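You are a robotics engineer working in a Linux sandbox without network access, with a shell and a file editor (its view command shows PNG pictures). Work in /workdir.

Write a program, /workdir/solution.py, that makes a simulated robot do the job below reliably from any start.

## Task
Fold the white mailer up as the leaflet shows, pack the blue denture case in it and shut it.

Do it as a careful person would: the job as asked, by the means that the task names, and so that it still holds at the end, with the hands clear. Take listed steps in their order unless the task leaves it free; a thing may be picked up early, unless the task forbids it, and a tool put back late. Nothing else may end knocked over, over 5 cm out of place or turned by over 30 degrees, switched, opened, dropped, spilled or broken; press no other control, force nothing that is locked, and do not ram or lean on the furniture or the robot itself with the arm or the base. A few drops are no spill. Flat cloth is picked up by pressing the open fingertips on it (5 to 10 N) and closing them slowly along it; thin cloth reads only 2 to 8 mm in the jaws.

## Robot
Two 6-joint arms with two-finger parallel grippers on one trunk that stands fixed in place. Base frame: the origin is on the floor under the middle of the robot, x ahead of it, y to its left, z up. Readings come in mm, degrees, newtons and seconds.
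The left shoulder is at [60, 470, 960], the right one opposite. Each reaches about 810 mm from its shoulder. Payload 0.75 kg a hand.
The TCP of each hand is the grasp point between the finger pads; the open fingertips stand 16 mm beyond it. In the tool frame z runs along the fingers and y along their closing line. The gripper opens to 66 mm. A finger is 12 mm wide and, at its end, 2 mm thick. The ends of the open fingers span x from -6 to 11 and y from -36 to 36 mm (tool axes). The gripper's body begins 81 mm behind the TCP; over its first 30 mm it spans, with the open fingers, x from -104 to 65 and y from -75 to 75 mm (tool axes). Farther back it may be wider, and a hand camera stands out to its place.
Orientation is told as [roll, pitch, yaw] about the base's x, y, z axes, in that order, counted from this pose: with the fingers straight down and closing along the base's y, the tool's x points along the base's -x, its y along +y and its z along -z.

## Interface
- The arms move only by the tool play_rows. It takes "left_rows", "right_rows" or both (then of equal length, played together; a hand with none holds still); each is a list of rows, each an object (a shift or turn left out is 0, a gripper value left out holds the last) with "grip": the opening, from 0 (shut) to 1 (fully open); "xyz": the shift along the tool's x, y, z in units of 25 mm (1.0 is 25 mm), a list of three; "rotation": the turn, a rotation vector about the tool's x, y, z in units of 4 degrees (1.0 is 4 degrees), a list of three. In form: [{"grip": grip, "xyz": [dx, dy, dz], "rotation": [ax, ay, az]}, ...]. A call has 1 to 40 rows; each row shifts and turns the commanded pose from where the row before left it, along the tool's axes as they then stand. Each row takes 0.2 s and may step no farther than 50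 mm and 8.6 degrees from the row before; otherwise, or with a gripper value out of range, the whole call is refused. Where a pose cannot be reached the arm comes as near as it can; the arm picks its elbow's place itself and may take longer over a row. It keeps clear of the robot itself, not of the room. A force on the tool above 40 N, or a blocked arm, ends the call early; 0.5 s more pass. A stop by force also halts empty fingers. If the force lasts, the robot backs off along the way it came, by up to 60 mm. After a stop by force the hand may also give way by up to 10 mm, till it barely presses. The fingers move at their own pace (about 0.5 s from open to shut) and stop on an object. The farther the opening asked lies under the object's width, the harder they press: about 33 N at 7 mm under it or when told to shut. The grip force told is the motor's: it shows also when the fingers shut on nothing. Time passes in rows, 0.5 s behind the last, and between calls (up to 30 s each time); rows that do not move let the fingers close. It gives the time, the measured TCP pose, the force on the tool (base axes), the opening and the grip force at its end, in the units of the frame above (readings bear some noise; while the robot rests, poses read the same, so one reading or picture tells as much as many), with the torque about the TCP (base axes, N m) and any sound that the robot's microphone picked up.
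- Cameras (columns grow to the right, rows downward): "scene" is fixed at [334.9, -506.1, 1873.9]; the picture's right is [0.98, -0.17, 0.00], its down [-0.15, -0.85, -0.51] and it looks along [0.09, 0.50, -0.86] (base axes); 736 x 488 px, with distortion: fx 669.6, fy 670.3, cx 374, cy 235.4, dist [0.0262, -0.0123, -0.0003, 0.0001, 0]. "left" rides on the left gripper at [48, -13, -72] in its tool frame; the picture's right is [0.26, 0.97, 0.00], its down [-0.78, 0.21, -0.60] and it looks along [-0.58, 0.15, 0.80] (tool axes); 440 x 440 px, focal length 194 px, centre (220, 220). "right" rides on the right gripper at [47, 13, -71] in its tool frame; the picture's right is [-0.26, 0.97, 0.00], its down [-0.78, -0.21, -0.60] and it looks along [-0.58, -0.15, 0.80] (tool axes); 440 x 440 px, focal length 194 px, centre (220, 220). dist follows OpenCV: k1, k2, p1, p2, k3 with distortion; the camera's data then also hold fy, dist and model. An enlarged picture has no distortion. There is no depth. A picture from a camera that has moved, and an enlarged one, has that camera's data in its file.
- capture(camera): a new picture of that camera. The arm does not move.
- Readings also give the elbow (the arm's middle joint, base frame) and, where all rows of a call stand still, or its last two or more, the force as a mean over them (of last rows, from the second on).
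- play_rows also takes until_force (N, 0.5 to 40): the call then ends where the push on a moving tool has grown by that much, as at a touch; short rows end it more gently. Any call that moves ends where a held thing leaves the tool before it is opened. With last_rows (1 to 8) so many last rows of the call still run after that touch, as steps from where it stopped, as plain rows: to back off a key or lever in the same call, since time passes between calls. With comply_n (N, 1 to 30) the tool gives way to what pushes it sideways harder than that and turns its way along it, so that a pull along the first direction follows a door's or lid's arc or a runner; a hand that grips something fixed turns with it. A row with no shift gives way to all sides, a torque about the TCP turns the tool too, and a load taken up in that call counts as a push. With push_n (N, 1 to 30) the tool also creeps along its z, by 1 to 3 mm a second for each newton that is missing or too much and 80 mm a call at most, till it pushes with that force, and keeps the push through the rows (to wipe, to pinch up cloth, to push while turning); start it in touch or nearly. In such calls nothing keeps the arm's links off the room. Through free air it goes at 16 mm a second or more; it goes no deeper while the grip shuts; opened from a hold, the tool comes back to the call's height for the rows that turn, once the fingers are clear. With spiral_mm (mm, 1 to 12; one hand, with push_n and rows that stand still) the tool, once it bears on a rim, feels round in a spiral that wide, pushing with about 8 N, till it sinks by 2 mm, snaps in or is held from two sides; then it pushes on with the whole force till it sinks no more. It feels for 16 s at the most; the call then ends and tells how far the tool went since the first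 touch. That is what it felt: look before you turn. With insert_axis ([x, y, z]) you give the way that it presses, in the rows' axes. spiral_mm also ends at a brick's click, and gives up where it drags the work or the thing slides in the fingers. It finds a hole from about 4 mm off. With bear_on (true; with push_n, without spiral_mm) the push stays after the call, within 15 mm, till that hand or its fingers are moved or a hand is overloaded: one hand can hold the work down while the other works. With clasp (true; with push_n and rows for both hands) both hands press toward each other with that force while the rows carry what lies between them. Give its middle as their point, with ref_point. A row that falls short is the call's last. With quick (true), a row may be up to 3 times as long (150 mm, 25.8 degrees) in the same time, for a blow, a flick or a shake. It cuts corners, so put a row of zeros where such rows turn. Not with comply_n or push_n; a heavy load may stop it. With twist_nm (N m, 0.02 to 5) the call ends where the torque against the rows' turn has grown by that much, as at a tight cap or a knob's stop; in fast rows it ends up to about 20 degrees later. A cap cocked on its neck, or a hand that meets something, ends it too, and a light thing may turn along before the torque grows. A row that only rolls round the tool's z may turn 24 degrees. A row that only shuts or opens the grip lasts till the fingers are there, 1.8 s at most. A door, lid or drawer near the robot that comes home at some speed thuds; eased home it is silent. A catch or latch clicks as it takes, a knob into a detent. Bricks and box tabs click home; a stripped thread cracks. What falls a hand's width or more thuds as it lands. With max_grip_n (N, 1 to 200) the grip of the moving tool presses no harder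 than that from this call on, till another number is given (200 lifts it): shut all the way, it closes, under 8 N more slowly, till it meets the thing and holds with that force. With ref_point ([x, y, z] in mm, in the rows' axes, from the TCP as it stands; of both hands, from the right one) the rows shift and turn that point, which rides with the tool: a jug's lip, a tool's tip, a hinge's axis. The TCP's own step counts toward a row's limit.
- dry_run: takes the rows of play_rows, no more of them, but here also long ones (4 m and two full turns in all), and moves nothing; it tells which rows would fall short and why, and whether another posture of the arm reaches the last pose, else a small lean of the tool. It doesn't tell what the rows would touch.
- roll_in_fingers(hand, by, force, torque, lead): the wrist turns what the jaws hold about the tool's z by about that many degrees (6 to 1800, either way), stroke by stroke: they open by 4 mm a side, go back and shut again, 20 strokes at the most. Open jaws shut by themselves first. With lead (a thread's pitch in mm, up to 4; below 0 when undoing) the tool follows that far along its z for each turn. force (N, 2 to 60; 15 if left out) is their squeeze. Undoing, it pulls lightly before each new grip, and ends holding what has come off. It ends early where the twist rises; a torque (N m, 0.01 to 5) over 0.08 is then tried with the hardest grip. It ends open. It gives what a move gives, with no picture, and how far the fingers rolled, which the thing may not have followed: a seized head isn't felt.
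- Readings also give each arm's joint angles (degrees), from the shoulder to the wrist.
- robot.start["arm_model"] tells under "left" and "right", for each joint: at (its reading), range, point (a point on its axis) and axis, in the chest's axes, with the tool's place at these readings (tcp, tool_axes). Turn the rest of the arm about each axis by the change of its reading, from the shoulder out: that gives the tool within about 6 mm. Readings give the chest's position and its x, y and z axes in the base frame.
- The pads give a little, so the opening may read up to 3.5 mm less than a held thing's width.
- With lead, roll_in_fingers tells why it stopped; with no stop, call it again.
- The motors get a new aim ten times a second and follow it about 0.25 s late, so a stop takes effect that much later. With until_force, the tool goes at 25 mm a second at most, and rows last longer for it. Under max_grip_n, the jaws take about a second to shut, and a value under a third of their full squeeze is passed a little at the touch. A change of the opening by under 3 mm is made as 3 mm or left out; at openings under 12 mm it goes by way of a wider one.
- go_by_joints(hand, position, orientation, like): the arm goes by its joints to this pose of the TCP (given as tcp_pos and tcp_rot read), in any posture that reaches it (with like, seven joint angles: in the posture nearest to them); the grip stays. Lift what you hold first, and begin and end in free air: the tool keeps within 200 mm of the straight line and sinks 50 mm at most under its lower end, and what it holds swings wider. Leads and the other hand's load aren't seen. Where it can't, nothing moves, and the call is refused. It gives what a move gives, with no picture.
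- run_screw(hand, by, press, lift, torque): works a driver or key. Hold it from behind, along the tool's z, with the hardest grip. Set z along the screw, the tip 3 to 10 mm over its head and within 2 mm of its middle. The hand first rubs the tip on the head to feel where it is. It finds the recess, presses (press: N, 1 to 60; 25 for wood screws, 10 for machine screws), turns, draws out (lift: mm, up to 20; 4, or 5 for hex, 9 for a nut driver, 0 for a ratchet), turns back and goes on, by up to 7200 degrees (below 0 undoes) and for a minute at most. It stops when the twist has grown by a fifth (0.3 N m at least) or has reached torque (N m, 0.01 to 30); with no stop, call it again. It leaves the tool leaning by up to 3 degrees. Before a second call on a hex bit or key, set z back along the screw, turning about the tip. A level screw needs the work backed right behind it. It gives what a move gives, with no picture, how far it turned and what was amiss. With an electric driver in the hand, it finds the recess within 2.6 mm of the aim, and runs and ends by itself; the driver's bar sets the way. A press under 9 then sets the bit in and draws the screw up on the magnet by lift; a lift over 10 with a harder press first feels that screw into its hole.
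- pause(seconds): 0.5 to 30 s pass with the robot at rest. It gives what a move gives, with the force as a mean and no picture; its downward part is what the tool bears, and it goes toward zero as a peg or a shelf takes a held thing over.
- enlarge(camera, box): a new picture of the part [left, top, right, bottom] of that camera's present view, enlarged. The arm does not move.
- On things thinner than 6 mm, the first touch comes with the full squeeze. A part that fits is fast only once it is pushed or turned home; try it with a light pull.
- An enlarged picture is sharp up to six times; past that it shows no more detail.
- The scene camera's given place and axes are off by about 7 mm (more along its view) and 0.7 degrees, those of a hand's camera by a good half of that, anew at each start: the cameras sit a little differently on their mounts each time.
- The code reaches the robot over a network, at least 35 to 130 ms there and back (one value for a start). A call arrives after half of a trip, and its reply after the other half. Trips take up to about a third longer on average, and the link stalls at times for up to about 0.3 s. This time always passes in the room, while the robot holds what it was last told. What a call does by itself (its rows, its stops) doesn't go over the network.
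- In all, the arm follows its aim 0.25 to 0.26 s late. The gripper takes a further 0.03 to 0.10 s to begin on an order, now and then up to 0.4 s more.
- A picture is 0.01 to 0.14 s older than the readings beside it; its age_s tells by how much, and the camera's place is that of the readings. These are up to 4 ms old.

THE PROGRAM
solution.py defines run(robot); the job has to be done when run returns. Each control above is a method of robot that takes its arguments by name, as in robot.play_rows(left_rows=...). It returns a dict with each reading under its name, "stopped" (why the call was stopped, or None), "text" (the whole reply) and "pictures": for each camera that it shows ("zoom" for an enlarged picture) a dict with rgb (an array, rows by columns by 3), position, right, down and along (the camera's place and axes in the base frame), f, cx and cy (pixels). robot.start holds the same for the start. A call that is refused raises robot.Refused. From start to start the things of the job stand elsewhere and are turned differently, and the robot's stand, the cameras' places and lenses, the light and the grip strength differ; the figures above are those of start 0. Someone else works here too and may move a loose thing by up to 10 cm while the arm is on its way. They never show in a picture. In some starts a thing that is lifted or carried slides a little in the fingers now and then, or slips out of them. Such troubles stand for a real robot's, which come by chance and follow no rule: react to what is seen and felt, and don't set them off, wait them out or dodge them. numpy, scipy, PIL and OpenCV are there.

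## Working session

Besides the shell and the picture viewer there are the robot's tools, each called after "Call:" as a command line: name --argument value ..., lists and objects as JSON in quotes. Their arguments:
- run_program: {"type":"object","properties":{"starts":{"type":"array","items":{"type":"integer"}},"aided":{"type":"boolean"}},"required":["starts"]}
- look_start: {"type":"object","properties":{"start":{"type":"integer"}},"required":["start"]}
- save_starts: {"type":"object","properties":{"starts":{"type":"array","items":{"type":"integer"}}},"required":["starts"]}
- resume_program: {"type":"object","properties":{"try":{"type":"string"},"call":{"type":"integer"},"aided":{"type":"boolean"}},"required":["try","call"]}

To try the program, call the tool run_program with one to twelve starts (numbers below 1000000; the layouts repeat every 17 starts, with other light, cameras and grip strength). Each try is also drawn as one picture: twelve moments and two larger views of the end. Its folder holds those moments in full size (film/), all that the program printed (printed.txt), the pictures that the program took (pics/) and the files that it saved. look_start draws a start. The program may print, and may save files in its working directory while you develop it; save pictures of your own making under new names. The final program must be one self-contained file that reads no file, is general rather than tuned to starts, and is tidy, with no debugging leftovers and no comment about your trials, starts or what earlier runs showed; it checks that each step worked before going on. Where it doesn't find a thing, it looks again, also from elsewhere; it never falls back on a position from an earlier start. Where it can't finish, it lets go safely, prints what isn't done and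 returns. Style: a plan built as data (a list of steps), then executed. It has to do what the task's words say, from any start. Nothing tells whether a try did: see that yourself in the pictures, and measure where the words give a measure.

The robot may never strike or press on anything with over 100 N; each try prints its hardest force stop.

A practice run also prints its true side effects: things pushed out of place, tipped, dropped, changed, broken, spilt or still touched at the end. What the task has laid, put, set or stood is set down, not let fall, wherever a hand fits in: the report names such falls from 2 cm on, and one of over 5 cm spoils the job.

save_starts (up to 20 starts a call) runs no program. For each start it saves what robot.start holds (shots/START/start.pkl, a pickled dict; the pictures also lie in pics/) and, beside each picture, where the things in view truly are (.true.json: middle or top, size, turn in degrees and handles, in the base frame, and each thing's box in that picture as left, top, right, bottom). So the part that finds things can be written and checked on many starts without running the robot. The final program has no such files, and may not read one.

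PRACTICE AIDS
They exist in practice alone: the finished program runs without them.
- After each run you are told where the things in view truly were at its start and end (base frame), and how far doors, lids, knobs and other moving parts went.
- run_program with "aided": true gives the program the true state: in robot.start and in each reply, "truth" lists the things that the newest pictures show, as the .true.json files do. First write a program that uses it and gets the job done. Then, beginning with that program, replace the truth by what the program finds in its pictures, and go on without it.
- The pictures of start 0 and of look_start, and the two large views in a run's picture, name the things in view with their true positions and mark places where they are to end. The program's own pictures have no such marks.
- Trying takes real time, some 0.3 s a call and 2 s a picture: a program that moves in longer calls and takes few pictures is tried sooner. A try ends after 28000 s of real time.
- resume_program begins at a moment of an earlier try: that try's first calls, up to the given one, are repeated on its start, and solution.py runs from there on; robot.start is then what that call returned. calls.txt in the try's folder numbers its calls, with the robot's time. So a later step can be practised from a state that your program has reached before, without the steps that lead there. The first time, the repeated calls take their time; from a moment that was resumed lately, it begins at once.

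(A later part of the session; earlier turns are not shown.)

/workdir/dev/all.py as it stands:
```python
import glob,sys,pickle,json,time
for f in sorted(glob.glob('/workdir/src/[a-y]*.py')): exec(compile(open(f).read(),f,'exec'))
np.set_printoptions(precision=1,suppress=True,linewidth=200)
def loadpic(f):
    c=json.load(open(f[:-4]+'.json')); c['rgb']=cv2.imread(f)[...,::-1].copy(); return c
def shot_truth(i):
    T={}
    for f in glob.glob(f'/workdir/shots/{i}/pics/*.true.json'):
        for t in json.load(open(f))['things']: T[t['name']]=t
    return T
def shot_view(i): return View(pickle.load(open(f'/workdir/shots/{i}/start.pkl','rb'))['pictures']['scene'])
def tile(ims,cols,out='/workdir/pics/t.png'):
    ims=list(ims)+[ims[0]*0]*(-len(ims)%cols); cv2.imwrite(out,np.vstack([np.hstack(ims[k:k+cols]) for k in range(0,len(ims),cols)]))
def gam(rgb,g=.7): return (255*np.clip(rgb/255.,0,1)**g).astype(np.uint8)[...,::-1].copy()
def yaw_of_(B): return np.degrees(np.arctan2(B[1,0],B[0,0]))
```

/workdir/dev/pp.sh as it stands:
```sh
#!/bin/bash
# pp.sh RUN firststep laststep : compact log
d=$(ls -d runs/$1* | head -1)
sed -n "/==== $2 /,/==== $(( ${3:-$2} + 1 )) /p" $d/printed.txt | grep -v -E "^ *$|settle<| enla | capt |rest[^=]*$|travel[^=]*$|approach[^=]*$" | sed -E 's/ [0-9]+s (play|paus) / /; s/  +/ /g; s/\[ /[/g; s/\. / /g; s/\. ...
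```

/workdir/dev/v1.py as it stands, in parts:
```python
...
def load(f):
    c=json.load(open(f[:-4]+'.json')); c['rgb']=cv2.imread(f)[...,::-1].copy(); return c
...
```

```bash
cd /workdir && grep -l "click" runs/*/printed.txt | tr '\n' ' '; echo; for r in $(grep -l "click" runs/0[0-4]*/printed.txt | tail -4); do echo "## $r"; grep -n -B14 -A1 "click" $r | cut -c1-210 | tail -34; done | head -120
```

```text
runs/037_start10/printed.txt runs/038_start10/printed.txt runs/039_start10/printed.txt runs/052_start16/printed.txt 
## runs/037_start10/printed.txt
1-over [-71.9   0.   63.8] [ 0.6 -0.1  1.1] 0.0 [89.6, 76.1, 102.9, 82.2, 86.5]
2-3 [-73.5  -1.   57.5] [-0.7 -0.6  7.6] 0.0 [89.9, 79.3, 99.8, 82.3, 86.5]
3:   >> 6 ['heard: click']
4-10 [-74.   -0.8  57.4] [ 0.2  0.1 13.4] 0.0 [89.5, 80.7, 98.5, 82.6, 86.6]
## runs/038_start10/printed.txt
1-pinched 8.5 2.4 [-3.1, 5.8, 7.6] [-0.7, 0.8, 16.9] [90.0, 69.4, 110.6, 1.0, 1.3, 1.4]
2-dragged 9.0 2.4 [1.7, 2.5, 23.5] [-0.1, 2.2, 16.0] [89.6, 79.6, 100.8, 1.0, 1.3, 1.4]
3:   >> 39 ['heard: click']
4-pressed 8.1 2.9 [-0.6, -1.2, 15.0] [2.8, 3.4, 14.1] [90.4, 55.3, 120.4, 1.0, 1.3, 1.4]
## runs/039_start10/printed.txt
1-pinched 8.5 2.5 [-3.4, 5.5, 6.1] [-1.7, -0.3, 16.0] [90.0, 69.4, 110.7, 1.0, 1.3, 1.4]
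2:   >> 35 ['heard: click']
3-dragged 9.2 2.5 [4.1, 0.9, 21.7] [-0.2, 2.0, 16.1] [89.6, 82.6, 97.8, 1.0, 1.3, 1.4]
4-pressed 0.0 2.4 [5.1, -0.8, 15.1] [-0.3, 1.7, 16.8] [89.5, 94.4, 84.8, 0.9, 1.3, 1.4]
5-[49] end t=438 [387.0, 64.0, 741.0] y-77.0 t0 bw=89 fw=90 lbe=89 lfe=90 liw=102 llw=2 low=90 lwt=77 lid=10 rbe=89 rfe=99 riw=1 row=1 rwt=1
6-pinched 1.9 8.8 [0.3, 0.6, 15.2] [-2.6, -3.2, 6.5] [89.6, 76.9, 102.1, 90.0, 70.1, 110.0]
7:   >> 73 ['heard: click']
8-dragged 1.9 9.4 [0.8, -0.9, 12.3] [0.8, -2.0, 24.5] [89.6, 76.9, 102.1, 89.6, 80.2, 100.2]
```

```bash
cd /workdir && cut -c1-170 runs/039_start10/printed.txt | head -48; grep -n -i "left\|roll\|pinch\|drag" runs/047_start10/printed.txt | head; grep -n "def side\|def roll" -A48 dev/seq.py | cut -c1-240 | head -80
```

```text
pinched 8.5 2.5 [-3.4, 5.5, 6.1] [-1.7, -0.3, 16.0] [90.0, 69.4, 110.7, 1.0, 1.3, 1.4]
   >> 35 ['heard: click']
dragged 9.2 2.5 [4.1, 0.9, 21.7] [-0.2, 2.0, 16.1] [89.6, 82.6, 97.8, 1.0, 1.3, 1.4]
pressed 0.0 2.4 [5.1, -0.8, 15.1] [-0.3, 1.7, 16.8] [89.5, 94.4, 84.8, 0.9, 1.3, 1.4]
[49] end t=438 [387.0, 64.0, 741.0] y-77.0 t0 bw=89 fw=90 lbe=89 lfe=90 liw=102 llw=2 low=90 lwt=77 lid=10 rbe=89 rfe=99 riw=1 row=1 rwt=1
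pinched 1.9 8.8 [0.3, 0.6, 15.2] [-2.6, -3.2, 6.5] [89.6, 76.9, 102.1, 90.0, 70.1, 110.0]
   >> 73 ['heard: click']
dragged 1.9 9.4 [0.8, -0.9, 12.3] [0.8, -2.0, 24.5] [89.6, 76.9, 102.1, 89.6, 80.2, 100.2]
pressed 1.9 0.0 [0.5, 1.1, 12.5] [3.3, 1.6, 19.2] [89.6, 76.9, 102.1, 89.5, 81.3, 97.9]
[87] end t=500 [384.0, 68.0, 741.0] y-78.0 t0 bw=89 fw=89 lbe=90 lfe=90 liw=102 llw=2 low=90 lwt=77 lid=9 rbe=89 rfe=89 riw=98 rlw=1 row=90 rwt=81
64:def side_name(s): return 'right' if s>0 else 'left'
65-def hold_wall(b,hand,P,x=30,push=10):
66-    s=MIRROR[hand]; a=b.angles['front']
67-    b.grip(hand,b.on_front_wall(s*P('gx',x,5),a,-s*P('sway',15,3),s))
68-def bear(b,hand,push): b.rig.move(hand,Way(b.rig.arms[hand].aimed,-push*UP))
69-def to_work(b,say,P):
70-    hold_wall(b,'right',P); say('grip'); B=b.box; up=pose(position=(0,0,1.5))
71-    carry(b,'right',[up@blend(B,WORK,k/5) for k in range(6)]+[WORK]); say('carried')
72-def lerp(a,b,t): return tuple(np.add(a,t*np.subtract(b,a)))
73-def mx(v,s): return np.array([s*v[0],*v[1:]],float)
74-def back_ear(b,say,P,s=1):
75-    h=side_name(s); n=h+' back ear'; spot=(s*111,P('bz',76,3)); m=lambda A:mirror_attitude(A,s)
76-    A0,A1,A2=P('B0',(195,45,28),(5,3,8)),P('B1',(180,50,40),(5,3,8)),P('B2',(172,56,55),(5,3,8))
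77-    keys=[Key((-4,),m(A0)),Key((12,),m(A0),0,1),Key((85,),m(A1),0,1.5),Key((152,),m(A2),0,2)]
78-    ways=b.arc(n,spot,(n,),keys,0)
79-    b.approach(h,ways[0].tool,[mx((60,15,90),s),mx((30,8,15),s),(0,4,0)],0); say('at ear')
80-    b.rig.move(h,*ways); say('ear over')
81-    b.rig.take(b.rig.robot.pause(seconds=8))
82-    b.rig.move(h,*b.arc(n,spot,(n,),[Key((152,),m(A2)),Key((85,),m(A1)),Key((76,),m(A1))],0)); b.angles[n]=86
83-    b.withdraw(h,[mx((20,0,15),s),mx((70,-10,90),s)]); say('ear off')
84-def front_ear(b,say,P,s=1):
85-    h=side_name(s); n=h+' front ear'; spot=(s*109,-P('fz',80,3)); m=lambda A:mirror_attitude(A,s)
86-    A0,A1,A2=P('F0',(172,40,180),(5,3,8)),P('F1',(180,40,180),(5,3,8)),P('F2',(186,40,180),(5,3,8))
87-    keys=[Key((-4,),m(A0)),Key((12,),m(A0),0,1),Key((85,),m(A1),0,1.5),Key((152,),m(A2),0,2)]
88-    ways=b.arc(n,spot,(n,),keys,0)
89-    b.approach(h,ways[0].tool,[mx((30,-15,70),s),(0,-4,0)],0); say('at ear')
90-    b.rig.move(h,*ways); say('ear over')
91-    b.rig.take(b.rig.robot.pause(seconds=8))
92-    b.rig.move(h,*b.arc(n,spot,(n,),[Key((152,),m(A2)),Key((85,),m(A1)),Key((76,),m(A1))],0)); b.angles[n]=86
93-    b.withdraw(h,[mx((20,0,15),s),mx((40,-10,70),s)]); say('ear off')
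94-def ears(b,say,P):
95-    hold_wall(b,'right',P); bear(b,'right',10); say('grip')
96-    back_ear(b,say,P,-1); front_ear(b,say,P,-1); b.ungrip('right'); say('ungrip')
97-    hold_wall(b,'left',P); bear(b,'left',10); say('grip')
98-    back_ear(b,say,P,1); front_ear(b,say,P,1); b.ungrip('left'); say('ungrip')
99-def nudge(b,say,P,s=1):
100-    h=side_name(s); m=lambda A:mirror_attitude(A,s); A=P('N',(220,50,60),(5,3,8)); a0=b.angles['back']
101-    ways=b.arc(h+' wing',(s*92,142),('back',),[Key((58,),m(A)),Key((93,),m(A),0,.5)],0)
102-    b.approach(h,ways[0].tool,[mx((60,-10,50),s),mx((30,0,15),s),(0,0,0)],0); say('behind')
103-    b.rig.move(h,*ways); say('nudged'); b.angles['back']=83
104-    b.withdraw(h,[(0,20,0),mx((50,15,20),s)],rest=False); say('nudge off')
105:def rolled(B,s,t):
106-    r=turn(unit((-.7,-s,0)),t); p=np.array([-s*FLOOR_X,FLOOR_Y,0.]); return B@pose(r,p-r@p)
107:def side_wall(b,say,P,s=1,first=False):
108-    h=side_name(s); o=OTHER[h]; B=b.box; m=lambda A:mirror_attitude(A,s); cr=(h+' outer',h+' top',h+' inner'); dry=hasattr(b.rig,'touch')
109-    hold=lambda a:b.on_front_wall(-s*P('gx',40,4),a,s*P('sway',21,4),-s,P('rad',35,3))
110-    b.grip(o,hold(b.angles['front'])); b.angles['front']=89; b.rig.move(o,Way(hold(89)))
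111-    if first: bear(b,o,10); nudge(b,say,P,s); bear(b,o,0)
112-    say('grip')
113-    spot=(s*171,P('y',-5,3)); A0,A1,A2,A3,A4=P('A0',(182,46,13),(8,4,12)),P('A1',(187,36,-59),(10,6,10)),P('A2',(147,24,-118),(10,5,10)),P('A3',(137,22,-138),(8,4,8)),P('A4',(121,18),(8,3))
114-    A4=(*A4,A4[0]-270)
115-    keys=[Key((17,6,6),m(A0),0,.3),Key((88,10,8),m(A1),0,.7),Key((90,20,12),m(lerp(A1,A2,.4)),0,1.2),Key((90,55,12),m(A2),66,1.2),Key((90,88,12),m(A3),66,1.5),Key((90,88,45),m(A4),62,1.5)]; A5=P('A5',(100,15),(4,2)); A5=(*A5,A5[0]-270)
116-    def plan(): return b.arc(h+' inner',spot,cr,keys,-s)+[b.touch(h+' inner',(s*(171+11*t),spot[1]),dict(zip(cr,(90,87,45+33*t))),Key((),m(lerp(A4,A5,t)),62-26*t,1.5),-s) for t in(.25,.5,.75,1)]
117-    b.also=cr; ways=plan(); w0=ways[0].tool
118-    if dry: b.rig.touch[h]=cr
119-    pre=[b.shifted(w0,mx(v,s)) for v in[(60,5,50),(45,5,-2),(-3,0,-2)]]
120-    carry(b,o,[rolled(B,s,t) for t in(5,10,16)]); say('tilted')
121-    b.rig.arms[h].point=fingertip(-s,0); b.travel(h,pre[0],0); b.rig.move(h,Way(pre[1]),Way(pre[2],pace=15)); b.rig.settle(h); say('under')
122-    if dry: b.angles[cr[0]]=20
123-    carry(b,o,[rolled(B,s,t) for t in(8,4,0)]); bear(b,o,15); say('lowered'); B=b.box
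124-    if not dry: ways=plan()
125-    for k in range(0,len(ways),4):
126-        b.rig.move(h,*ways[k:k+4]); say('roll')
127-    T=b.rig.arms[h].aimed; mid=place(inverse(B)@T,TIP); end=b.at((s*74.5,mid[1],mid[2]),B[:3,:3].T@T[:3,:3])
128-    b.angles.update(dict.fromkeys(cr,90)); low=b.shifted(end,(0,0,-5))
129-    if dry: b.rig.touch[h]=cr+('floor',); b.rig.move(h,Way(end,opening=14))
130-    else:
131-        b.rig.move(h,Way(end,opening=0),Way(end),Way(end),Way(end)); say('pinched')
132-        b.rig.move(h,Way(end),Way(end),Way(end),max_grip_n=18)
133-        b.rig.move(h,Way(end,-24*UP),Way(low,-24*UP,pace=2),Way(low,-24*UP)); say('dragged')
134-    b.rig.move(h,Way(low),Way(low,opening=30),Way(low),Way(low),**({} if dry else dict(max_grip_n=200))); say('opened')
135-    ax=B[:3,:3].T@end[:3,:3]; b.withdraw(h,[-80*ax[:,2]],rest=False)
136-    press_top(b,say,P,s); b.withdraw(h,[(0,0,0),(0,0,10),mx((30,0,50),s)]); b.ungrip(o); say('side done')
137-def press_top(b,say,P,s,force=17):
138-    h=side_name(s); ax=attitude(*mirror_attitude(P('T',(172,50,0),(8,3,5)),s)); E=(finger_edges(0,0,np.arange(0,40,.5))-TIP)@ax.T+(s*62,P('ty',-16,5),0)
139-    top=b.at((s*62,P('ty',-16,5),56.3-E[(s*E[:,0]>70)&(s*E[:,0]<80),2].min()),ax)
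140-    b.approach(h,top,[mx((20,0,50),s),(0,0,8)],0); lean_on(b,h,top,force*b.box[:3,:3]@(-.2*s,0,-1)); say('pressed')
141-def wing(b,say,P,s=1):
142-    h=side_name(s); n=h+' wing'; spot=(s*102,P('v',152,1)); m=lambda A:mirror_attitude(A,s); l0=b.angles['lid']
143-    A0,A1,A2=P('W0',(185,50,47),(5,3,8)),P('W1',(172,50,21),(8,4,12)),P('W2',(163,52,35),(8,4,12))
```

```bash
cd /workdir && ls runs/047_start10 runs/039_start10 runs/040_start10; python3 - <<'P'
import pickle,glob
for f in ['runs/039_start10/log.pkl','runs/038_start10/log.pkl']:
    try: L=pickle.load(open(f,'rb'))
    except Exception as e: print(e); continue
    L=L['log'] if isinstance(L,dict) else L
    print(f,type(L),len(L), (L[0].keys() if isinstance(L[0],dict) else [type(x) for x in L[0]]))
    for e in L[15:40]:
        r=e['reply'] if isinstance(e,dict) else [x for x in e if isinstance(x,dict) and 'truth' in x][0]
        T={t['name'].replace('white mailer ',''):t.get('now') for t in r.get('truth',[])}
        print([ (k[:12],round(v)) for k,v in T.items() if v is not None and ('left' in k and ('wall' in k) or k in('back wall','front wall'))])
P
```

```text
runs/039_start10:
calls.txt
film
film.png
log.pkl
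pics
printed.txt
solution.py

runs/040_start10:
calls.txt
film
film.png
log.pkl
pics
printed.txt
solution.py

runs/047_start10:
calls.txt
film
film.png
log.pkl
pics
printed.txt
solution.py
runs/039_start10/log.pkl <class 'list'> 87 dict_keys(['n', 'name', 'kw', 'reply', 'cams'])
[('front wall', 89), ('back wall', 67), ('left outer w', 1)]
[('front wall', 89), ('back wall', 67), ('left outer w', 1)]
[('front wall', 89), ('left outer w', 1), ('back wall', 90), ('left wall to', 0)]
[('front wall', 89), ('back wall', 84), ('left inner w', 0)]
[('front wall', 89), ('back wall', 83), ('left inner w', 0)]
[('front wall', 89), ('left inner w', 0), ('left wall to', 0), ('left outer w', 1), ('back wall', 82)]
[('front wall', 90), ('left inner w', 0), ('left wall to', 0), ('back wall', 82), ('left outer w', 1)]
[('left inner w', 0), ('front wall', 90), ('left wall to', 0), ('left outer w', 1), ('back wall', 82)]
[('left inner w', 7), ('left wall to', 8), ('front wall', 88), ('left outer w', 15), ('back wall', 82)]
[('left inner w', 8), ('left wall to', 8), ('front wall', 87), ('left outer w', 15), ('back wall', 82)]
[('left inner w', 8), ('left wall to', 9), ('front wall', 88), ('left outer w', 38), ('back wall', 82)]
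[('left inner w', 7), ('left wall to', 8), ('front wall', 87), ('left outer w', 74), ('back wall', 81)]
[('left inner w', 12), ('left wall to', 17), ('front wall', 87), ('left outer w', 91)]
[('left wall to', 52), ('left inner w', 12), ('left outer w', 91), ('front wall', 87), ('back wall', 81)]
[('left wall to', 74), ('left inner w', 24), ('left outer w', 90), ('front wall', 87), ('back wall', 82)]
[('left wall to', 83), ('left outer w', 89), ('left inner w', 44), ('front wall', 87), ('back wall', 82)]
[('left outer w', 89), ('left inner w', 76), ('left wall to', 88), ('front wall', 87), ('back wall', 83)]
[('left outer w', 90), ('left inner w', 111), ('left wall to', 69), ('front wall', 86), ('back wall', 83)]
[('left outer w', 90), ('left inner w', 110), ('left wall to', 70), ('front wall', 86), ('back wall', 83)]
[('left outer w', 90), ('left inner w', 98), ('left wall to', 83), ('front wall', 86), ('back wall', 86)]
[('left outer w', 90), ('left inner w', 98), ('left wall to', 82), ('front wall', 88), ('back wall', 88)]
[('left wall to', 82), ('front wall', 88), ('left inner w', 98), ('left outer w', 90)]
[('left wall to', 82), ('left inner w', 98), ('left outer w', 90), ('front wall', 88), ('back wall', 88)]
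[('left wall to', 82), ('left inner w', 98), ('left outer w', 90), ('front wall', 88), ('back wall', 88)]
[('left wall to', 82), ('left inner w', 98), ('left outer w', 90), ('front wall', 88), ('back wall', 88)]
runs/038_start10/log.pkl <class 'list'> 46 dict_keys(['n', 'name', 'kw', 'reply', 'cams'])
[('front wall', 89), ('back wall', 67), ('left outer w', 1)]
[('front wall', 89), ('back wall', 67), ('left outer w', 1)]
[('front wall', 89), ('left outer w', 1), ('back wall', 92), ('left wall to', 0)]
[('front wall', 89), ('back wall', 84), ('left inner w', 0)]
[('front wall', 89), ('back wall', 83), ('left inner w', 0)]
[('front wall', 90), ('left inner w', 0), ('left wall to', 0), ('left outer w', 1), ('back wall', 82)]
[('front wall', 90), ('left inner w', 0), ('left wall to', 0), ('back wall', 82), ('left outer w', 1)]
[('left inner w', 0), ('front wall', 90), ('left wall to', 0), ('left outer w', 1), ('back wall', 82)]
[('left inner w', 0), ('front wall', 90), ('left wall to', 0), ('left outer w', 1), ('back wall', 82)]
[('left inner w', 0), ('front wall', 90), ('left wall to', 0), ('left outer w', 1), ('back wall', 82)]
[('left inner w', 0), ('front wall', 90), ('left wall to', 0), ('left outer w', 1), ('back wall', 82)]
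[('left inner w', 7), ('left wall to', 8), ('front wall', 88), ('left outer w', 15), ('back wall', 82)]
[('left inner w', 7), ('left wall to', 8), ('front wall', 87), ('left outer w', 15), ('back wall', 82)]
[('left inner w', 8), ('left wall to', 9), ('front wall', 88), ('left outer w', 38), ('back wall', 82)]
[('left inner w', 7), ('left wall to', 8), ('front wall', 87), ('left outer w', 74), ('back wall', 81)]
[('left inner w', 12), ('left wall to', 18), ('front wall', 87), ('left outer w', 91)]
[('left wall to', 52), ('left inner w', 13), ('left outer w', 90), ('front wall', 87), ('back wall', 81)]
[('left wall to', 86), ('left inner w', 16), ('left outer w', 86), ('front wall', 87), ('back wall', 82)]
[('left wall to', 85), ('left outer w', 88), ('left inner w', 47), ('front wall', 87), ('back wall', 82)]
[('left outer w', 89), ('left inner w', 81), ('left wall to', 84), ('front wall', 87), ('back wall', 82)]
[('left outer w', 90), ('left inner w', 111), ('left wall to', 69), ('front wall', 86), ('back wall', 82)]
[('left outer w', 90), ('left inner w', 111), ('left wall to', 69), ('front wall', 86), ('back wall', 82)]
[('left outer w', 90), ('left inner w', 101), ('left wall to', 80), ('front wall', 86), ('back wall', 82)]
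[('left outer w', 90), ('left inner w', 100), ('left wall to', 79), ('front wall', 88), ('back wall', 88)]
[('left wall to', 73), ('left inner w', 106), ('left outer w', 90), ('front wall', 90), ('back wall', 88)]
```

```bash
cd /workdir && cat dev/mock.py; echo ------; cat dev/chk.py | head -70; echo -----; dev/pp.sh 052_start16 15 16 | cut -c1-170 | head -100
```

```text
exec(open('/workdir/dev/all.py').read()); import inspect,copy
class Robot:
    class Refused(Exception): pass
    start=pickle.load(open('/workdir/shots/10/start.pkl','rb'))
    def pause(s,**k): return None
class MRig(Rig):
    def take(s,r): return r
    def play(s,traces,**o):
        for h,t in traces.items():
            a=s.arms[h]; w=[x.function for x in inspect.stack(0)[1:8] if x.function not in('play','move','sweep','follow_together','<genexpr>')]
            for q,l,op in t:
                a.goal=q; a.load=l; a.reading=q-a.offsets
                if op is not None: a.opening=op; a.width=max(op,56 if 'pack_case' in w else 0)
                body,links=arm_points(h,q); offp=lambda p:np.maximum(p[:,0]-PLATE_X,p[:,2]-PLATE_Z).min()
                m=dict(lim=min((q-JOINT_LOW).min(),(JOINT_HIGH-q).min()),q3=q[2],q5=q[4],plate=min(offp(body),offp(links[:10])-ARM_RADIUS),bench=body[:,2].min()-740)
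                for k,v in m.items():
                    if v<s.m.get((h[0],k),(1e9,))[0]: s.m[h[0],k]=(v,'<'.join(w[:2]))
    def settle(s,*a): pass
real_wr=within_reach; LEAN=[0]
def within_reach(h,t,p):
    r=real_wr(h,t,p); LEAN[0]=max(LEAN[0],gap(r,t)[1]); return r
def mock(box,angles={},case=None):
    b=Bench.__new__(Bench); b.rig=MRig(Robot()); b.rig.m={}; b.box=box; b.case=case; b.angles={**dict.fromkeys(CREASES,0.),**angles}; b.busy=set(); b.look=lambda *a:None; b.see_case=lambda h:True
    for a in b.rig.arms.values(): a.goal=a.reading=a.home
    b.room=type('R',(),dict(height=740.,work=level(385,55,740,-80)))(); return b
def trial(b,f,*a):
    b.rig.m={}; LEAN[0]=0
    try: f(b,*a); r=''
    except Failure as e: r='FAIL '+str(e); b.busy.clear()
    lim=dict(lim=8,q3=20,q5=10,plate=15,bench=8)
    print(f'  {f.__name__:14}',*a,f'lean {LEAN[0]:.0f}',*[f'{h}.{k}={v:.0f}({w})' for (h,k),(v,w) in b.rig.m.items() if v<lim[k]],r)
def edge_steps(b):
    for f in(fold_front,raise_back,fold_back,carry_to_work): trial(b,f)
def work_steps(b):
    for h in HANDS: trial(b,fold_ears,h)
    for h in HANDS: trial(b,fold_side,h)
    trial(b,fold_tuck); b.case=level(480,-110,740,20); trial(b,pack_case); b.case=b.box@level(0,3,CARD,0); trial(b,turn_case)
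    for h in HANDS: trial(b,fold_wing,h)
    trial(b,shut_lid)
if __name__=='__main__':
    for p in[(350,15),(372,72),(340,-20)]: print('edge',p); edge_steps(mock(level(*p,740,-45)))
    for p in[(385,55,-80),(397,67,-80),(405,78,-75),(405,78,-85),(375,45,-80)]: print('work',p); work_steps(mock(level(p[0],p[1],740,p[2]),dict(front=80,back=82)))
------
# offline clearance checker
def _box(x0,x1,y0,y1,z0,z1):
    N=np.array([[-1,0,0],[1,0,0],[0,-1,0],[0,1,0],[0,0,-1],[0,0,1.]]); d=np.array([-x0,x1,-y0,y1,-z0,z1.__float__()])
    ax=[np.linspace(a,b,max(2,int((b-a)/12)+1)) for a,b in((x0,x1),(y0,y1),(z0,z1))]
    G=np.stack(np.meshgrid(*ax,indexing='ij'),-1).reshape(-1,3); return N,d,G[(G@N.T-d).max(1)>-1e-6]
BODY={'rail':_box(-19,19,-75,75,-102,-74),'flange':_box(-37,29,-45,45,-102,-95),'motor':_box(-65,12,-30,30,-134,-102),'box':_box(-116,-65,-26,26,-137,-93),
      'cam':_box(19,65,-38,38,-100,-70),'wrist':_box(-29,29,-29,29,-225,-134)}
def finger_poly(s,op):
    w=op/2; P=[((0,0,1),16),((0,0,-1),74),((-1,0,.397),2+.397*16),((1,0,.287),9.5+.287*16),((0,-s,-.096),-w-.096*16),((0,s,.445),w+2+.445*16),((0,s,0),w+25),((1,0,0),29),((-1,0,0),29)]
    N=np.array([p[0] for p in P],float); d=np.array([p[1] for p in P]); n=np.linalg.norm(N,axis=1); return N/n[:,None],d/n
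def _panel_pts():
    out={}
    for k,(_,_,_,o) in PANELS.items():
        lo,hi=o.min(0),o.max(0); G=np.stack(np.meshgrid(np.arange(lo[0]+1,hi[0],5),np.arange(lo[1]+1,hi[1],5)),-1).reshape(-1,2); G=G[inside_outline(o,G)]
        E=np.vstack([np.linspace(a,b,max(2,int(np.linalg.norm(b-a)/4))) for a,b in zip(o,np.roll(o,-1,0))]); G=np.vstack([G,E]); out[k]=np.c_[G,np.full(len(G),1.45)]
    return out
PP=_panel_pts(); PNAME=np.concatenate([[k]*len(v) for k,v in PP.items()])
def box_pts(B,ang):
    F=panel_frames(ang); return np.vstack([place(B@F[k],v) for k,v in PP.items()])
def arm_pts(h,q,op):
    T,P,_=chain(h,q); hp=np.vstack([b[2] for b in BODY.values()]+[finger_edges(0,op,np.arange(0,90,6.))])
    return T,place(T,hp),np.vstack([np.linspace(P[3],P[2],12),np.linspace(P[2],P[0],8)])
def sdf(T,op,pts,fingers=True,body=True):
    p=place(inverse(T),pts); parts=([(k,b[0],b[1]) for k,b in BODY.items()] if body else [])+([(f'f{s:+d}',*finger_poly(s,op)) for s in(-1,1)] if fingers else [])
    D=np.stack([(p@N.T-d).max(1) for _,N,d in parts],1); return D,[k for k,_,_ in parts]
def clear(h,q,op,B,ang,other=None,touch=(),c=None):
    """dict of clearances"""
    T,hp,links=arm_pts(h,q,op); out={}
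    bp=box_pts(B,ang); near=np.linalg.norm(bp-place(T,(0,0,-70)),axis=1)<190; bp=bp[near]; nm=PNAME[near]
    if len(bp):
        D,parts=sdf(T,op,bp); D=D-1.45; Db=D[:,:-2]; i,j=np.unravel_index(Db.argmin(),Db.shape); out['body']=(Db[i,j],parts[j]+'/'+nm[i])
        Df=D[:,-2:].copy(); only=[t for t in touch if isinstance(t,int)]; mk=np.isin(nm,[t for t in touch if isinstance(t,str)])
        if only and op>12: Df[mk,(only[0]+1)//2]=99
        else: Df[mk]=99
        None; i,j=np.unravel_index(Df.argmin(),Df.shape); out['fing']=(Df[i,j],parts[-2+j]+'/'+nm[i])
    nb=sum(len(b[2]) for b in BODY.values()); on=np.ones(len(hp),bool) if c is None else (hp[:,0]+hp[:,1]>c-15)
    z=np.where(on,hp[:,2]-740,99); out['bench']=(z[:nb].min(),''); out['tipz']=(z[nb:].min(),'')
    pl=lambda p:np.hypot(np.maximum(p[:,0]-185,0),np.maximum(p[:,2]-833,0))+np.minimum(np.maximum(p[:,0]-185,p[:,2]-833),0)
    out['plate']=(min(pl(hp).min(),pl(links[:16]).min()-30),'')
    lf=lambda p:((p[:,0]+p[:,1]-(800 if c is None else max(800,c+550)))/2**.5*-1)*.86+(p[:,2]-740)*.5
    k=(hp[:,0]-hp[:,1]<480)&(hp[:,2]<1020); out['leaf']=(lf(hp[k]).min() if k.any() else 99,'')
    if other is not None:
        oh='left' if h=='right' else 'right'; T2,hp2,l2=arm_pts(oh,*other); D,parts=sdf(T,op,hp2); i,j=np.unravel_index(D.argmin(),D.shape)
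        d2=min(sdf(T,op,l2)[0].min()-32,sdf(T2,other[1],links)[0].min()-32,np.linalg.norm(links[:,None]-l2,axis=2).min()-64); out['arms']=(min(D[i,j],d2),parts[j] if D[i,j]<d2 else 'link')
    m=np.minimum(q-JOINT_LOW,JOINT_HIGH-q); m[2]=q[2]-11.2-15; out['joint']=(m.min(),f'q{m.argmin()+1}'); out['sing']=(abs(q[4]),'')
    return out
WANT=dict(body=8,fing=3,bench=8,tipz=1.5,plate=15,leaf=20,arms=25,joint=8,sing=15)
def worst(list_):
    W={}
    for n,o in enumerate(list_):
        for k,v in o.items():
            if k not in W or v[0]<W[k][0]: W[k]=(v[0],v[1],n)
    return W
def show(W,N): return ' '.join(f"{'!' if v[0]<WANT[k] else ''}{k}={v[0]:.0f}"+(f"({v[1]}@{v[2]}/{N})" if v[0]<WANT[k]*1.0 else '') for k,v in W.items() if v[0]<3*WANT[k])
-----
==== 15 pack the case at call 512
[521] press<slide_case r:e[4.5 -0.4 0.6] F[1 -3 12] w38 
[522] follow<slide_case r:e[-0.1 -6 -1.4] F[-1 4 6] w38 
[523] follow<slide_case r:e[3.3 -7.4 -12.2] F[-2 2 -1] w38 
[524] follow<slide_case r:e[5.2 -7.3 -19.2] F[-1 5 -3] w38 
[525] follow<slide_case r:e[4.5 -5.5 -9.1] F[-2 4 -4] w38 
[526] follow<slide_case r:e[3.1 -4.7 -7.7] F[-0 5 -4] w38 
[527] follow<slide_case r:e[3.9 -4.8 -5.9] F[-1 3 -4] w38 
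[528] follow<slide_case r:e[2.4 -5.3 -5 ] F[-1 4 -4] w38 
[529] follow<slide_case r:e[2.9 -6 -4.8] F[-2 4 -3] w38 
[530] withdraw<unpress r:e[1.2 -2.9 2.2] F[-2 2 -3] w38 
[545] press<slide_case r:e[1.2 -1.6 -0.2] F[-1 -2 12] w38 
[546] follow<slide_case r:e[-1.5 -5.3 -1.6] F[-2 4 6] w38 
[547] follow<slide_case r:e[2.3 -6.9 -11.7] F[-1 2 -1] w38 C=(596,2,754,-57,0)
[548] follow<slide_case r:e[3.3 -5.1 -16 ] F[-1 5 -3] w38 
[549] follow<slide_case r:e[0.8 -2.5 -8.3] F[-1 5 -4] w38 
[550] follow<slide_case r:e[2.9 -3 -8.2] F[-1 4 -4] w38 
[551] follow<slide_case r:e[1.8 -3.2 -7 ] F[-1 4 -4] w38 
[552] follow<slide_case r:e[2.1 -1.9 -6.7] F[-2 4 -3] w38 
[553] follow<slide_case r:e[2 -1.4 -5.6] F[-2 3 -4] w38 
[554] withdraw<unpress r:e[-0.6 0.8 -0.4] F[-2 2 -3] w38 
[569] press<slide_case r:e[1.5 -1.3 0.1] F[1 -3 11] w38 
[570] follow<slide_case r:e[-2.6 -7.4 -1.5] F[-1 4 6] w38 lid=-9 M=(393,58,742,-80,0)
[571] follow<slide_case r:e[-0.5 -7.4 -10.6] F[-1 3 -2] w38 M=(391,58,742,-81,0)
[572] follow<slide_case r:e[3.9 -6.3 -17.1] F[-2 5 -3] w38 
[573] follow<slide_case r:e[5.2 -2.8 -8.2] F[-2 4 -3] w38 
[574] follow<slide_case r:e[5.2 -1.5 -6.1] F[-1 5 -4] w38 
[575] follow<slide_case r:e[3.3 -3.5 -4.2] F[-1 4 -2] w38 
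[576] follow<slide_case r:e[2.8 -3.1 -4 ] F[-1 4 -3] w38 
[577] follow<slide_case r:e[1.2 -3.7 -3.5] F[-0 2 -3] w38 
[578] withdraw<unpress r:e[1.3 0.2 1.2] F[-1 4 -2] w38 
[589] approach<press r:e[-2.6 -2.2 2.8] F[3 -7 2] w38 back=90 rw=-1 M=(357,76,742,-87,0)
[593] press<slide_case r:e[1.5 -1.8 -0.9] F[0 -2 10] w38 C=(596,3,754,-57,0)
[594] follow<slide_case r:e[2.8 -5.2 -0 ] F[-2 6 5] w38 C=(573,-15,754,-51,0)
[595] follow<slide_case r:e[0.4 -2.2 -0.7] F[-3 4 5] w38 C=(557,-29,754,-47,0)
[596] follow<slide_case r:e[1.4 -0.8 -0.9] F[-3 5 6] w38 C=(539,-46,754,-42,0)
[597] follow<slide_case r:e[2.6 -0.6 -0.9] F[-3 6 6] w38 C=(519,-62,754,-37,0)
[598] follow<slide_case r:e[2.7 -1.6 -0.3] F[-3 5 7] w38 C=(498,-79,754,-32,0)
[599] follow<slide_case r:e[2.5 -1.7 -0.5] F[-3 4 6] w38 C=(478,-95,754,-27,0)
[600] follow<slide_case r:e[2.5 -2.3 0 ] F[-2 4 5] w38 
[601] withdraw<unpress r:e[3 -0.1 0.3] F[-2 5 -2] w38 C=(477,-96,754,-27,0)
[612] pack_case r:e[1.7 -2 2.3] F[-1 -1 0] w66 
[616] pack_case r:e[1.5 -2.4 -1.8] F[3 -4 3] w66 
[617] pack_case r:e[0.7 -1.6 -1.9] F[2 -2 2] w55 C=(476,-94,754,-27,0)
[618] pack_case r:e[-0.9 -2.5 -2.8] F[-0 -0 -3] w55 C=(475,-93,853,-26,0)
[619] travel<pack_case r:e[21.3 67.7 -1.8] F[-4 3 -2] w55 M=(356,78,742,-86,0) C=(341,-59,850,149,39)
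[620] travel<pack_case r:e[1.4 0.2 -1.1] F[-2 1 1] w55 C=(277,-39,853,-87,0)
[622] pack_case r:e[2.4 -2 -2.1] F[7 -4 -0] w55 C=(355,75,787,-86,3)
[626] pack_case r:e[0.2 0.9 2.2] F[7 -3 1] w55 C=(362,78,762,-86,3)
[627] pack_case r:e[-0.5 1 2.7] F[2 -1 1] w66 C=(362,79,757,-86,0)
[628] withdraw<pack_case r:e[-3.9 0.9 3.1] F[-7 2 -1] w66 
==== 16 turn the case along the box at call 633
[641] lean<turn_case l:e[1.2 0.1 -0 ] F[0 1 5] w54 M=(356,78,741,-86,0) C=(362,78,757,-86,0)
[642] lean<turn_case l:e[0.9 0.1 -0.1] F[-1 -1 7] w54 C=(361,79,757,-86,0)
[643] lean<turn_case l:e[1 -0.9 -0.8] F[0 -0 10] w54 rt=94 lt=94 li=85
[644] follow<turn_case l:e[-1.6 1.2 -0.3] F[-1 2 10] w54 C=(359,82,757,-80,0)
[645] follow<turn_case l:e[-2.4 0.3 -0.7] F[-2 2 10] w54 C=(353,82,757,-71,0)
[646] follow<turn_case l:e[-1.1 -0.4 -0.4] F[-1 3 10] w53 M=(354,77,741,-84,0) C=(347,78,757,-62,0)
[647] follow<turn_case l:e[-0.3 -3.8 -1 ] F[-4 1 12] w54 M=(345,73,741,-78,0) C=(339,73,757,-56,0)
[648] follow<turn_case l:e[-0.2 -1.5 -1 ] F[-5 0 12] w54 M=(342,68,741,-75,0) C=(335,68,757,-53,0)
[649] follow<turn_case l:e[-1.8 0.3 -0.9] F[-7 0 12] w54 
[650] follow<turn_case l:e[-1.9 0.8 -0.9] F[-6 0 11] w54 
[651] withdraw<leave_case l:e[0.2 -4.8 -0.2] F[4 1 -2] w54 
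turn the case along the box: the case is not in the box
turn the case along the box: the case is not in the box
turn the case along the box: the case is not in the box
0@0 1@2 2@56 3@59 4@79x2 5@121 6@156 7@183 8@219 9@244 10@259 11@310 12@364 13@420 14@468 15@512x5 16@633 FAILED turn the case along the box: the case is not in the box |
```

```bash
cd /workdir && sed -n '/==== 15 /,/==== 16 /p' runs/052_start16/printed.txt | cut -c1-150 | sed -n '1,12p;20,36p;74,84p'; ls runs/052_start16/pics | grep -E "^(5|6)[0-9][0-9]" | grep png | tr '\n' ' '; grep -E "C=" runs/052_start16/printed.txt | cut -c1-140 | head -12
```

```text
==== 15 pack the case at call 512
[513] 894s enla look<is_packed 
[514] 894s capt overview<locate_case 
[515] 894s enla locate_case<is_packed 
[516] 899s play travel<approach 
[517] 899s capt hand_view<see_case 
[518] 901s play approach<press r:e[-3.6  1.5  1.1] F[ 3. -5.  2.] w38 
[519] 902s play settle<approach r:e[-0.4  0.8 -0.2] F[-3.  7. -4.] w38 
[520] 902s play settle<approach r:e[0.4 0.3 0.4] F[-3.  8. -3.] w38 
[521] 904s play press<slide_case r:e[ 4.5 -0.4  0.6] F[ 1. -3. 12.] w38 
[522] 905s play follow<slide_case r:e[-0.1 -6.  -1.4] F[-1.  4.  6.] w38 
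[523] 906s play follow<slide_case r:e[  3.3  -7.4 -12.2] F[-2.  2. -1.] w38 
[531] 919s play rest<withdraw 
[532] 919s enla look<case_in_box 
[533] 922s play travel<case_in_box 
[534] 922s capt hand_view<case_in_box 
[535] 925s play rest<case_in_box 
[536] 925s enla look<is_packed 
[537] 925s capt overview<locate_case 
[538] 925s enla locate_case<is_packed 
[539] 930s play travel<approach 
[540] 930s capt hand_view<see_case 
[541] 932s play approach<press r:e[ 2.2 -1.1  2. ] F[ 2. -6.  2.] w38 
[542] 932s play settle<approach r:e[ 0.8  0.5 -0.2] F[ 2. -5.  3.] w38 
[543] 933s play settle<approach r:e[-0.1 -0.1 -2.1] F[-0. -1.  1.] w38 
[544] 934s play settle<approach r:e[-1.7 -2.1 -1. ] F[-1.  1. -3.] w38 
[545] 935s play press<slide_case r:e[ 1.2 -1.6 -0.2] F[-1. -2. 12.] w38 
[546] 936s play follow<slide_case r:e[-1.5 -5.3 -1.6] F[-2.  4.  6.] w38 
[547] 938s play follow<slide_case r:e[  2.3  -6.9 -11.7] F[-1.  2. -1.] w38 C=(596,2,754,-57,0)
[585] 988s capt overview<locate_case 
[586] 988s enla locate_case<is_packed 
[587] 993s play travel<approach 
[588] 993s capt hand_view<see_case 
[589] 995s play approach<press r:e[-2.6 -2.2  2.8] F[ 3. -7.  2.] w38 back=90 rw=-1 M=(357,76,742,-87,0)
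[590] 996s play settle<approach r:e[-1.2  1.1  0.1] F[ 3. -7.  2.] w38 M=(356,76,742,-87,0)
[591] 996s play settle<approach r:e[ 1.1  2.1 -0.7] F[-3.  5. -3.] w38 
[592] 997s play settle<approach r:e[3.  0.1 0.7] F[-3.  8. -3.] w38 
[593] 998s play press<slide_case r:e[ 1.5 -1.8 -0.9] F[ 0. -2. 10.] w38 C=(596,3,754,-57,0)
[594] 1000s play follow<slide_case r:e[ 2.8 -5.2 -0. ] F[-2.  6.  5.] w38 C=(573,-15,754,-51,0)
[595] 1001s play follow<slide_case r:e[ 0.4 -2.2 -0.7] F[-3.  4.  5.] w38 C=(557,-29,754,-47,0)
513_zoom.png 514_zoom.png 517_zoom.png 527_zoom.png 529_zoom.png 537_zoom.png 559_zoom.png 560_zoom.png 561_scene.png 562_zoom.png 564_right.png 579_zoom.png 581_left.png 583_zoom.png 584_scene.png 585_zoom.png 587_right.png 603_zoom.png 605_left.png 607_zoom.png 608_scene.png 609_zoom.png 611_right.png 627_zoom.png 629_left.png 631_zoom.png 632_scene.png 633_zoom.png 635_right.png 650_zoom.png 652_left.png 654_zoom.png 655_scene.png 656_zoom.png 658_right.png 668_zoom.png 677_zoom.png 679_left.png 684_zoom.png [1] 1s go_b jump<park_arms rfe=0 ri=0 rt=0 ro=0 lw=0 front=0 rbe=0 lbe=0 lid=0 tuck=0 back=0 lt=0 rw=0 lfe=0 li=0 M=(307,134,741,-51,0) C=(4
[70] 145s play follow<slide_case r:e[12.9 -3.8 -0.1] F[-1. -7. 12.] w38 C=(529,21,754,-59,0)
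[71] 146s play follow<slide_case r:e[-0.2 -2.4 -0.1] F[-2. -6. 10.] w38 C=(545,22,754,-58,0)
[72] 147s play follow<slide_case r:e[ 2.1 -0.1 -0.4] F[-2. -7. 12.] w38 C=(572,11,754,-57,0)
[73] 149s play follow<slide_case r:e[ 0.5 -0.  -0.7] F[-2. -6. 11.] w38 C=(595,2,754,-57,0)
[74] 149s play follow<slide_case r:e[ 1.2  0.5 -0.4] F[-2. -4. 11.] w38 C=(596,2,754,-57,0)
[75] 152s play withdraw<unpress r:e[2.2 1.5 0.9] F[-0.  6. -1.] w38 C=(595,1,754,-57,0)
[547] 938s play follow<slide_case r:e[  2.3  -6.9 -11.7] F[-1.  2. -1.] w38 C=(596,2,754,-57,0)
[593] 998s play press<slide_case r:e[ 1.5 -1.8 -0.9] F[ 0. -2. 10.] w38 C=(596,3,754,-57,0)
[594] 1000s play follow<slide_case r:e[ 2.8 -5.2 -0. ] F[-2.  6.  5.] w38 C=(573,-15,754,-51,0)
[595] 1001s play follow<slide_case r:e[ 0.4 -2.2 -0.7] F[-3.  4.  5.] w38 C=(557,-29,754,-47,0)
[596] 1002s play follow<slide_case r:e[ 1.4 -0.8 -0.9] F[-3.  5.  6.] w38 C=(539,-46,754,-42,0)
```

```bash
cd /workdir && head -12 runs/052_start16/calls.txt; wc -l runs/052_start16/calls.txt runs/052_start0/calls.txt; grep -n "" runs/052_start16/calls.txt | sed -n '510,520p'; grep -E "^\[(3|4|7|9|35|36|60|61|62)\]" runs/052_start16/printed.txt | cut -c1-80; ls runs/052_start16/pics | grep png | tr '\n' ' '; grep -E "enla|capt" runs/052_start16/printed.txt | sed -E 's/^\[([0-9]+)\].*/\1/' | tr '\n' ' '
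```

```text
1 1.1 s go_by_joints
2 3.0 s go_by_joints
3 3.1 s capture
4 4.6 s enlarge
5 13.8 s play_rows
6 15.1 s play_rows
7 15.2 s capture
8 21.3 s play_rows
9 21.4 s capture
10 25.0 s play_rows
11 25.1 s capture
12 27.6 s play_rows
  670 runs/052_start16/calls.txt
  506 runs/052_start0/calls.txt
 1176 total
510:510 889.4 s play_rows
511:511 893.9 s play_rows
512:512 894.0 s enlarge
513:513 894.1 s enlarge
514:514 894.2 s capture
515:515 894.3 s enlarge
516:516 899.1 s play_rows
517:517 899.2 s capture
518:518 900.6 s play_rows
519:519 901.5 s play_rows
520:520 902.3 s play_rows
[3] 3s capt overview<find_blank 
[4] 3s enla find_blank<calibrate 
[7] 15s capt hand_view<calibrate 
[9] 21s capt hand_view<calibrate 
[35] 88s capt hand_view<calibrate 
[36] 93s play calibrate 
[60] 129s enla look<case_is_clear 
[61] 129s capt overview<locate_case 
[62] 129s enla locate_case<case_is_clear 
000_left.png 000_right.png 000_scene.png 003_scene.png 004_zoom.png 008_left.png 011_left.png 013_left.png 016_left.png 019_left.png 022_left.png 024_left.png 028_left.png 031_left.png 034_left.png 036_left.png 039_scene.png 040_zoom.png 043_right.png 045_right.png 048_right.png 050_right.png 053_right.png 055_right.png 057_right.png 060_right.png 062_right.png 065_right.png 067_right.png 070_scene.png 071_zoom.png 072_scene.png 073_zoom.png 074_scene.png 075_zoom.png 076_scene.png 077_zoom.png 079_right.png 094_zoom.png 095_scene.png 096_zoom.png 097_zoom.png 099_zoom.png 124_zoom.png 126_zoom.png 143_zoom.png 144_scene.png 145_zoom.png 147_left.png 149_left.png 152_left.png 156_left.png 158_left.png 160_left.png 163_scene.png 164_zoom.png 166_right.png 168_right.png 171_right.png 174_right.png 177_right.png 180_right.png 183_scene.png 184_zoom.png 185_zoom.png 187_zoom.png 213_zoom.png 214_zoom.png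 216_zoom.png 223_zoom.png 252_zoom.png 253_zoom.png 255_zoom.png 279_zoom.png 280_zoom.png 282_zoom.png 290_zoom.png 295_zoom.png 296_zoom.png 298_zoom.png 304_zoom.png 326_zoom.png 349_zoom.png 350_zoom.png 352_zoom.png 360_zoom.png 380_zoom.png 406_zoom.png 407_zoom.png 409_zoom.png 435_zoom.png 464_zoom.png 465_zoom.png 467_zoom.png 483_zoom.png 513_zoom.png 514_zoom.png 517_zoom.png 527_zoom.png 529_zoom.png 537_zoom.png 559_zoom.png 560_zoom.png 561_scene.png 562_zoom.png 564_right.png 579_zoom.png 581_left.png 583_zoom.png 584_scene.png 585_zoom.png 587_right.png 603_zoom.png 605_left.png 607_zoom.png 608_scene.png 609_zoom.png 611_right.png 627_zoom.png 629_left.png 631_zoom.png 632_scene.png 633_zoom.png 635_right.png 650_zoom.png 652_left.png 654_zoom.png 655_scene.png 656_zoom.png 658_right.png 668_zoom.png 677_zoom.png 679_left.png 684_zoom.png 701_zoom.png 703_left.png 707_zoom.png 709_left.png 713_zoom.png 715_left.png 3 4 7 9 11 13 15 17 19 22 24 26 28 30 31 33 35 37 39 41 43 45 47 49 51 53 55 56 57 58 59 60 61 62 64 77 78 79 80 82 104 106 121 122 123 125 127 129 132 134 136 138 139 141 143 145 148 150 153 155 156 157 159 183 184 186 192 219 220 222 244 245 247 254 259 260 262 268 288 310 311 313 321 340 364 365 367 392 420 421 423 439 468 469 471 481 483 491 512 513 514 515 517 532 534 536 537 538 540 556 558 560 561 562 564 580 582 584 585 586 588 603 605 607 608 609 611 621 630 632 636 653 655 659 661 665 667 
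```

```bash
cd /workdir && cat dev/mont.py; P=runs/052_start16/pics; python3 dev/mont.py 3 420 $P/561_scene.png $P/562_zoom.png $P/564_right.png $P/635_right.png $P/703_left.png $P/701_zoom.png
```

```text
import sys,glob
from PIL import Image,ImageDraw
def mont(fs,cols=3,h=440,g=0.7,out='/workdir/pics/t.png'):
    ims=[]
    for f in fs:
        im=Image.open(f).convert('RGB'); im=im.resize((int(im.width*h/im.height),h),Image.LANCZOS).point(lambda v:int(255*(v/255)**g))
        ImageDraw.Draw(im).text((3,3),f.split('/')[-1],fill=(255,255,0)); ims.append(im)
    rows=[ims[i:i+cols] for i in range(0,len(ims),cols)]
    W=Image.new('RGB',(max(sum(i.width for i in r) for r in rows),h*len(rows)))
    for j,r in enumerate(rows):
        x=0
        for im in r: W.paste(im,(x,j*h)); x+=im.width
    W.save(out)
if __name__=='__main__':
    mont(sys.argv[3:],int(sys.argv[1]),int(sys.argv[2]))
```

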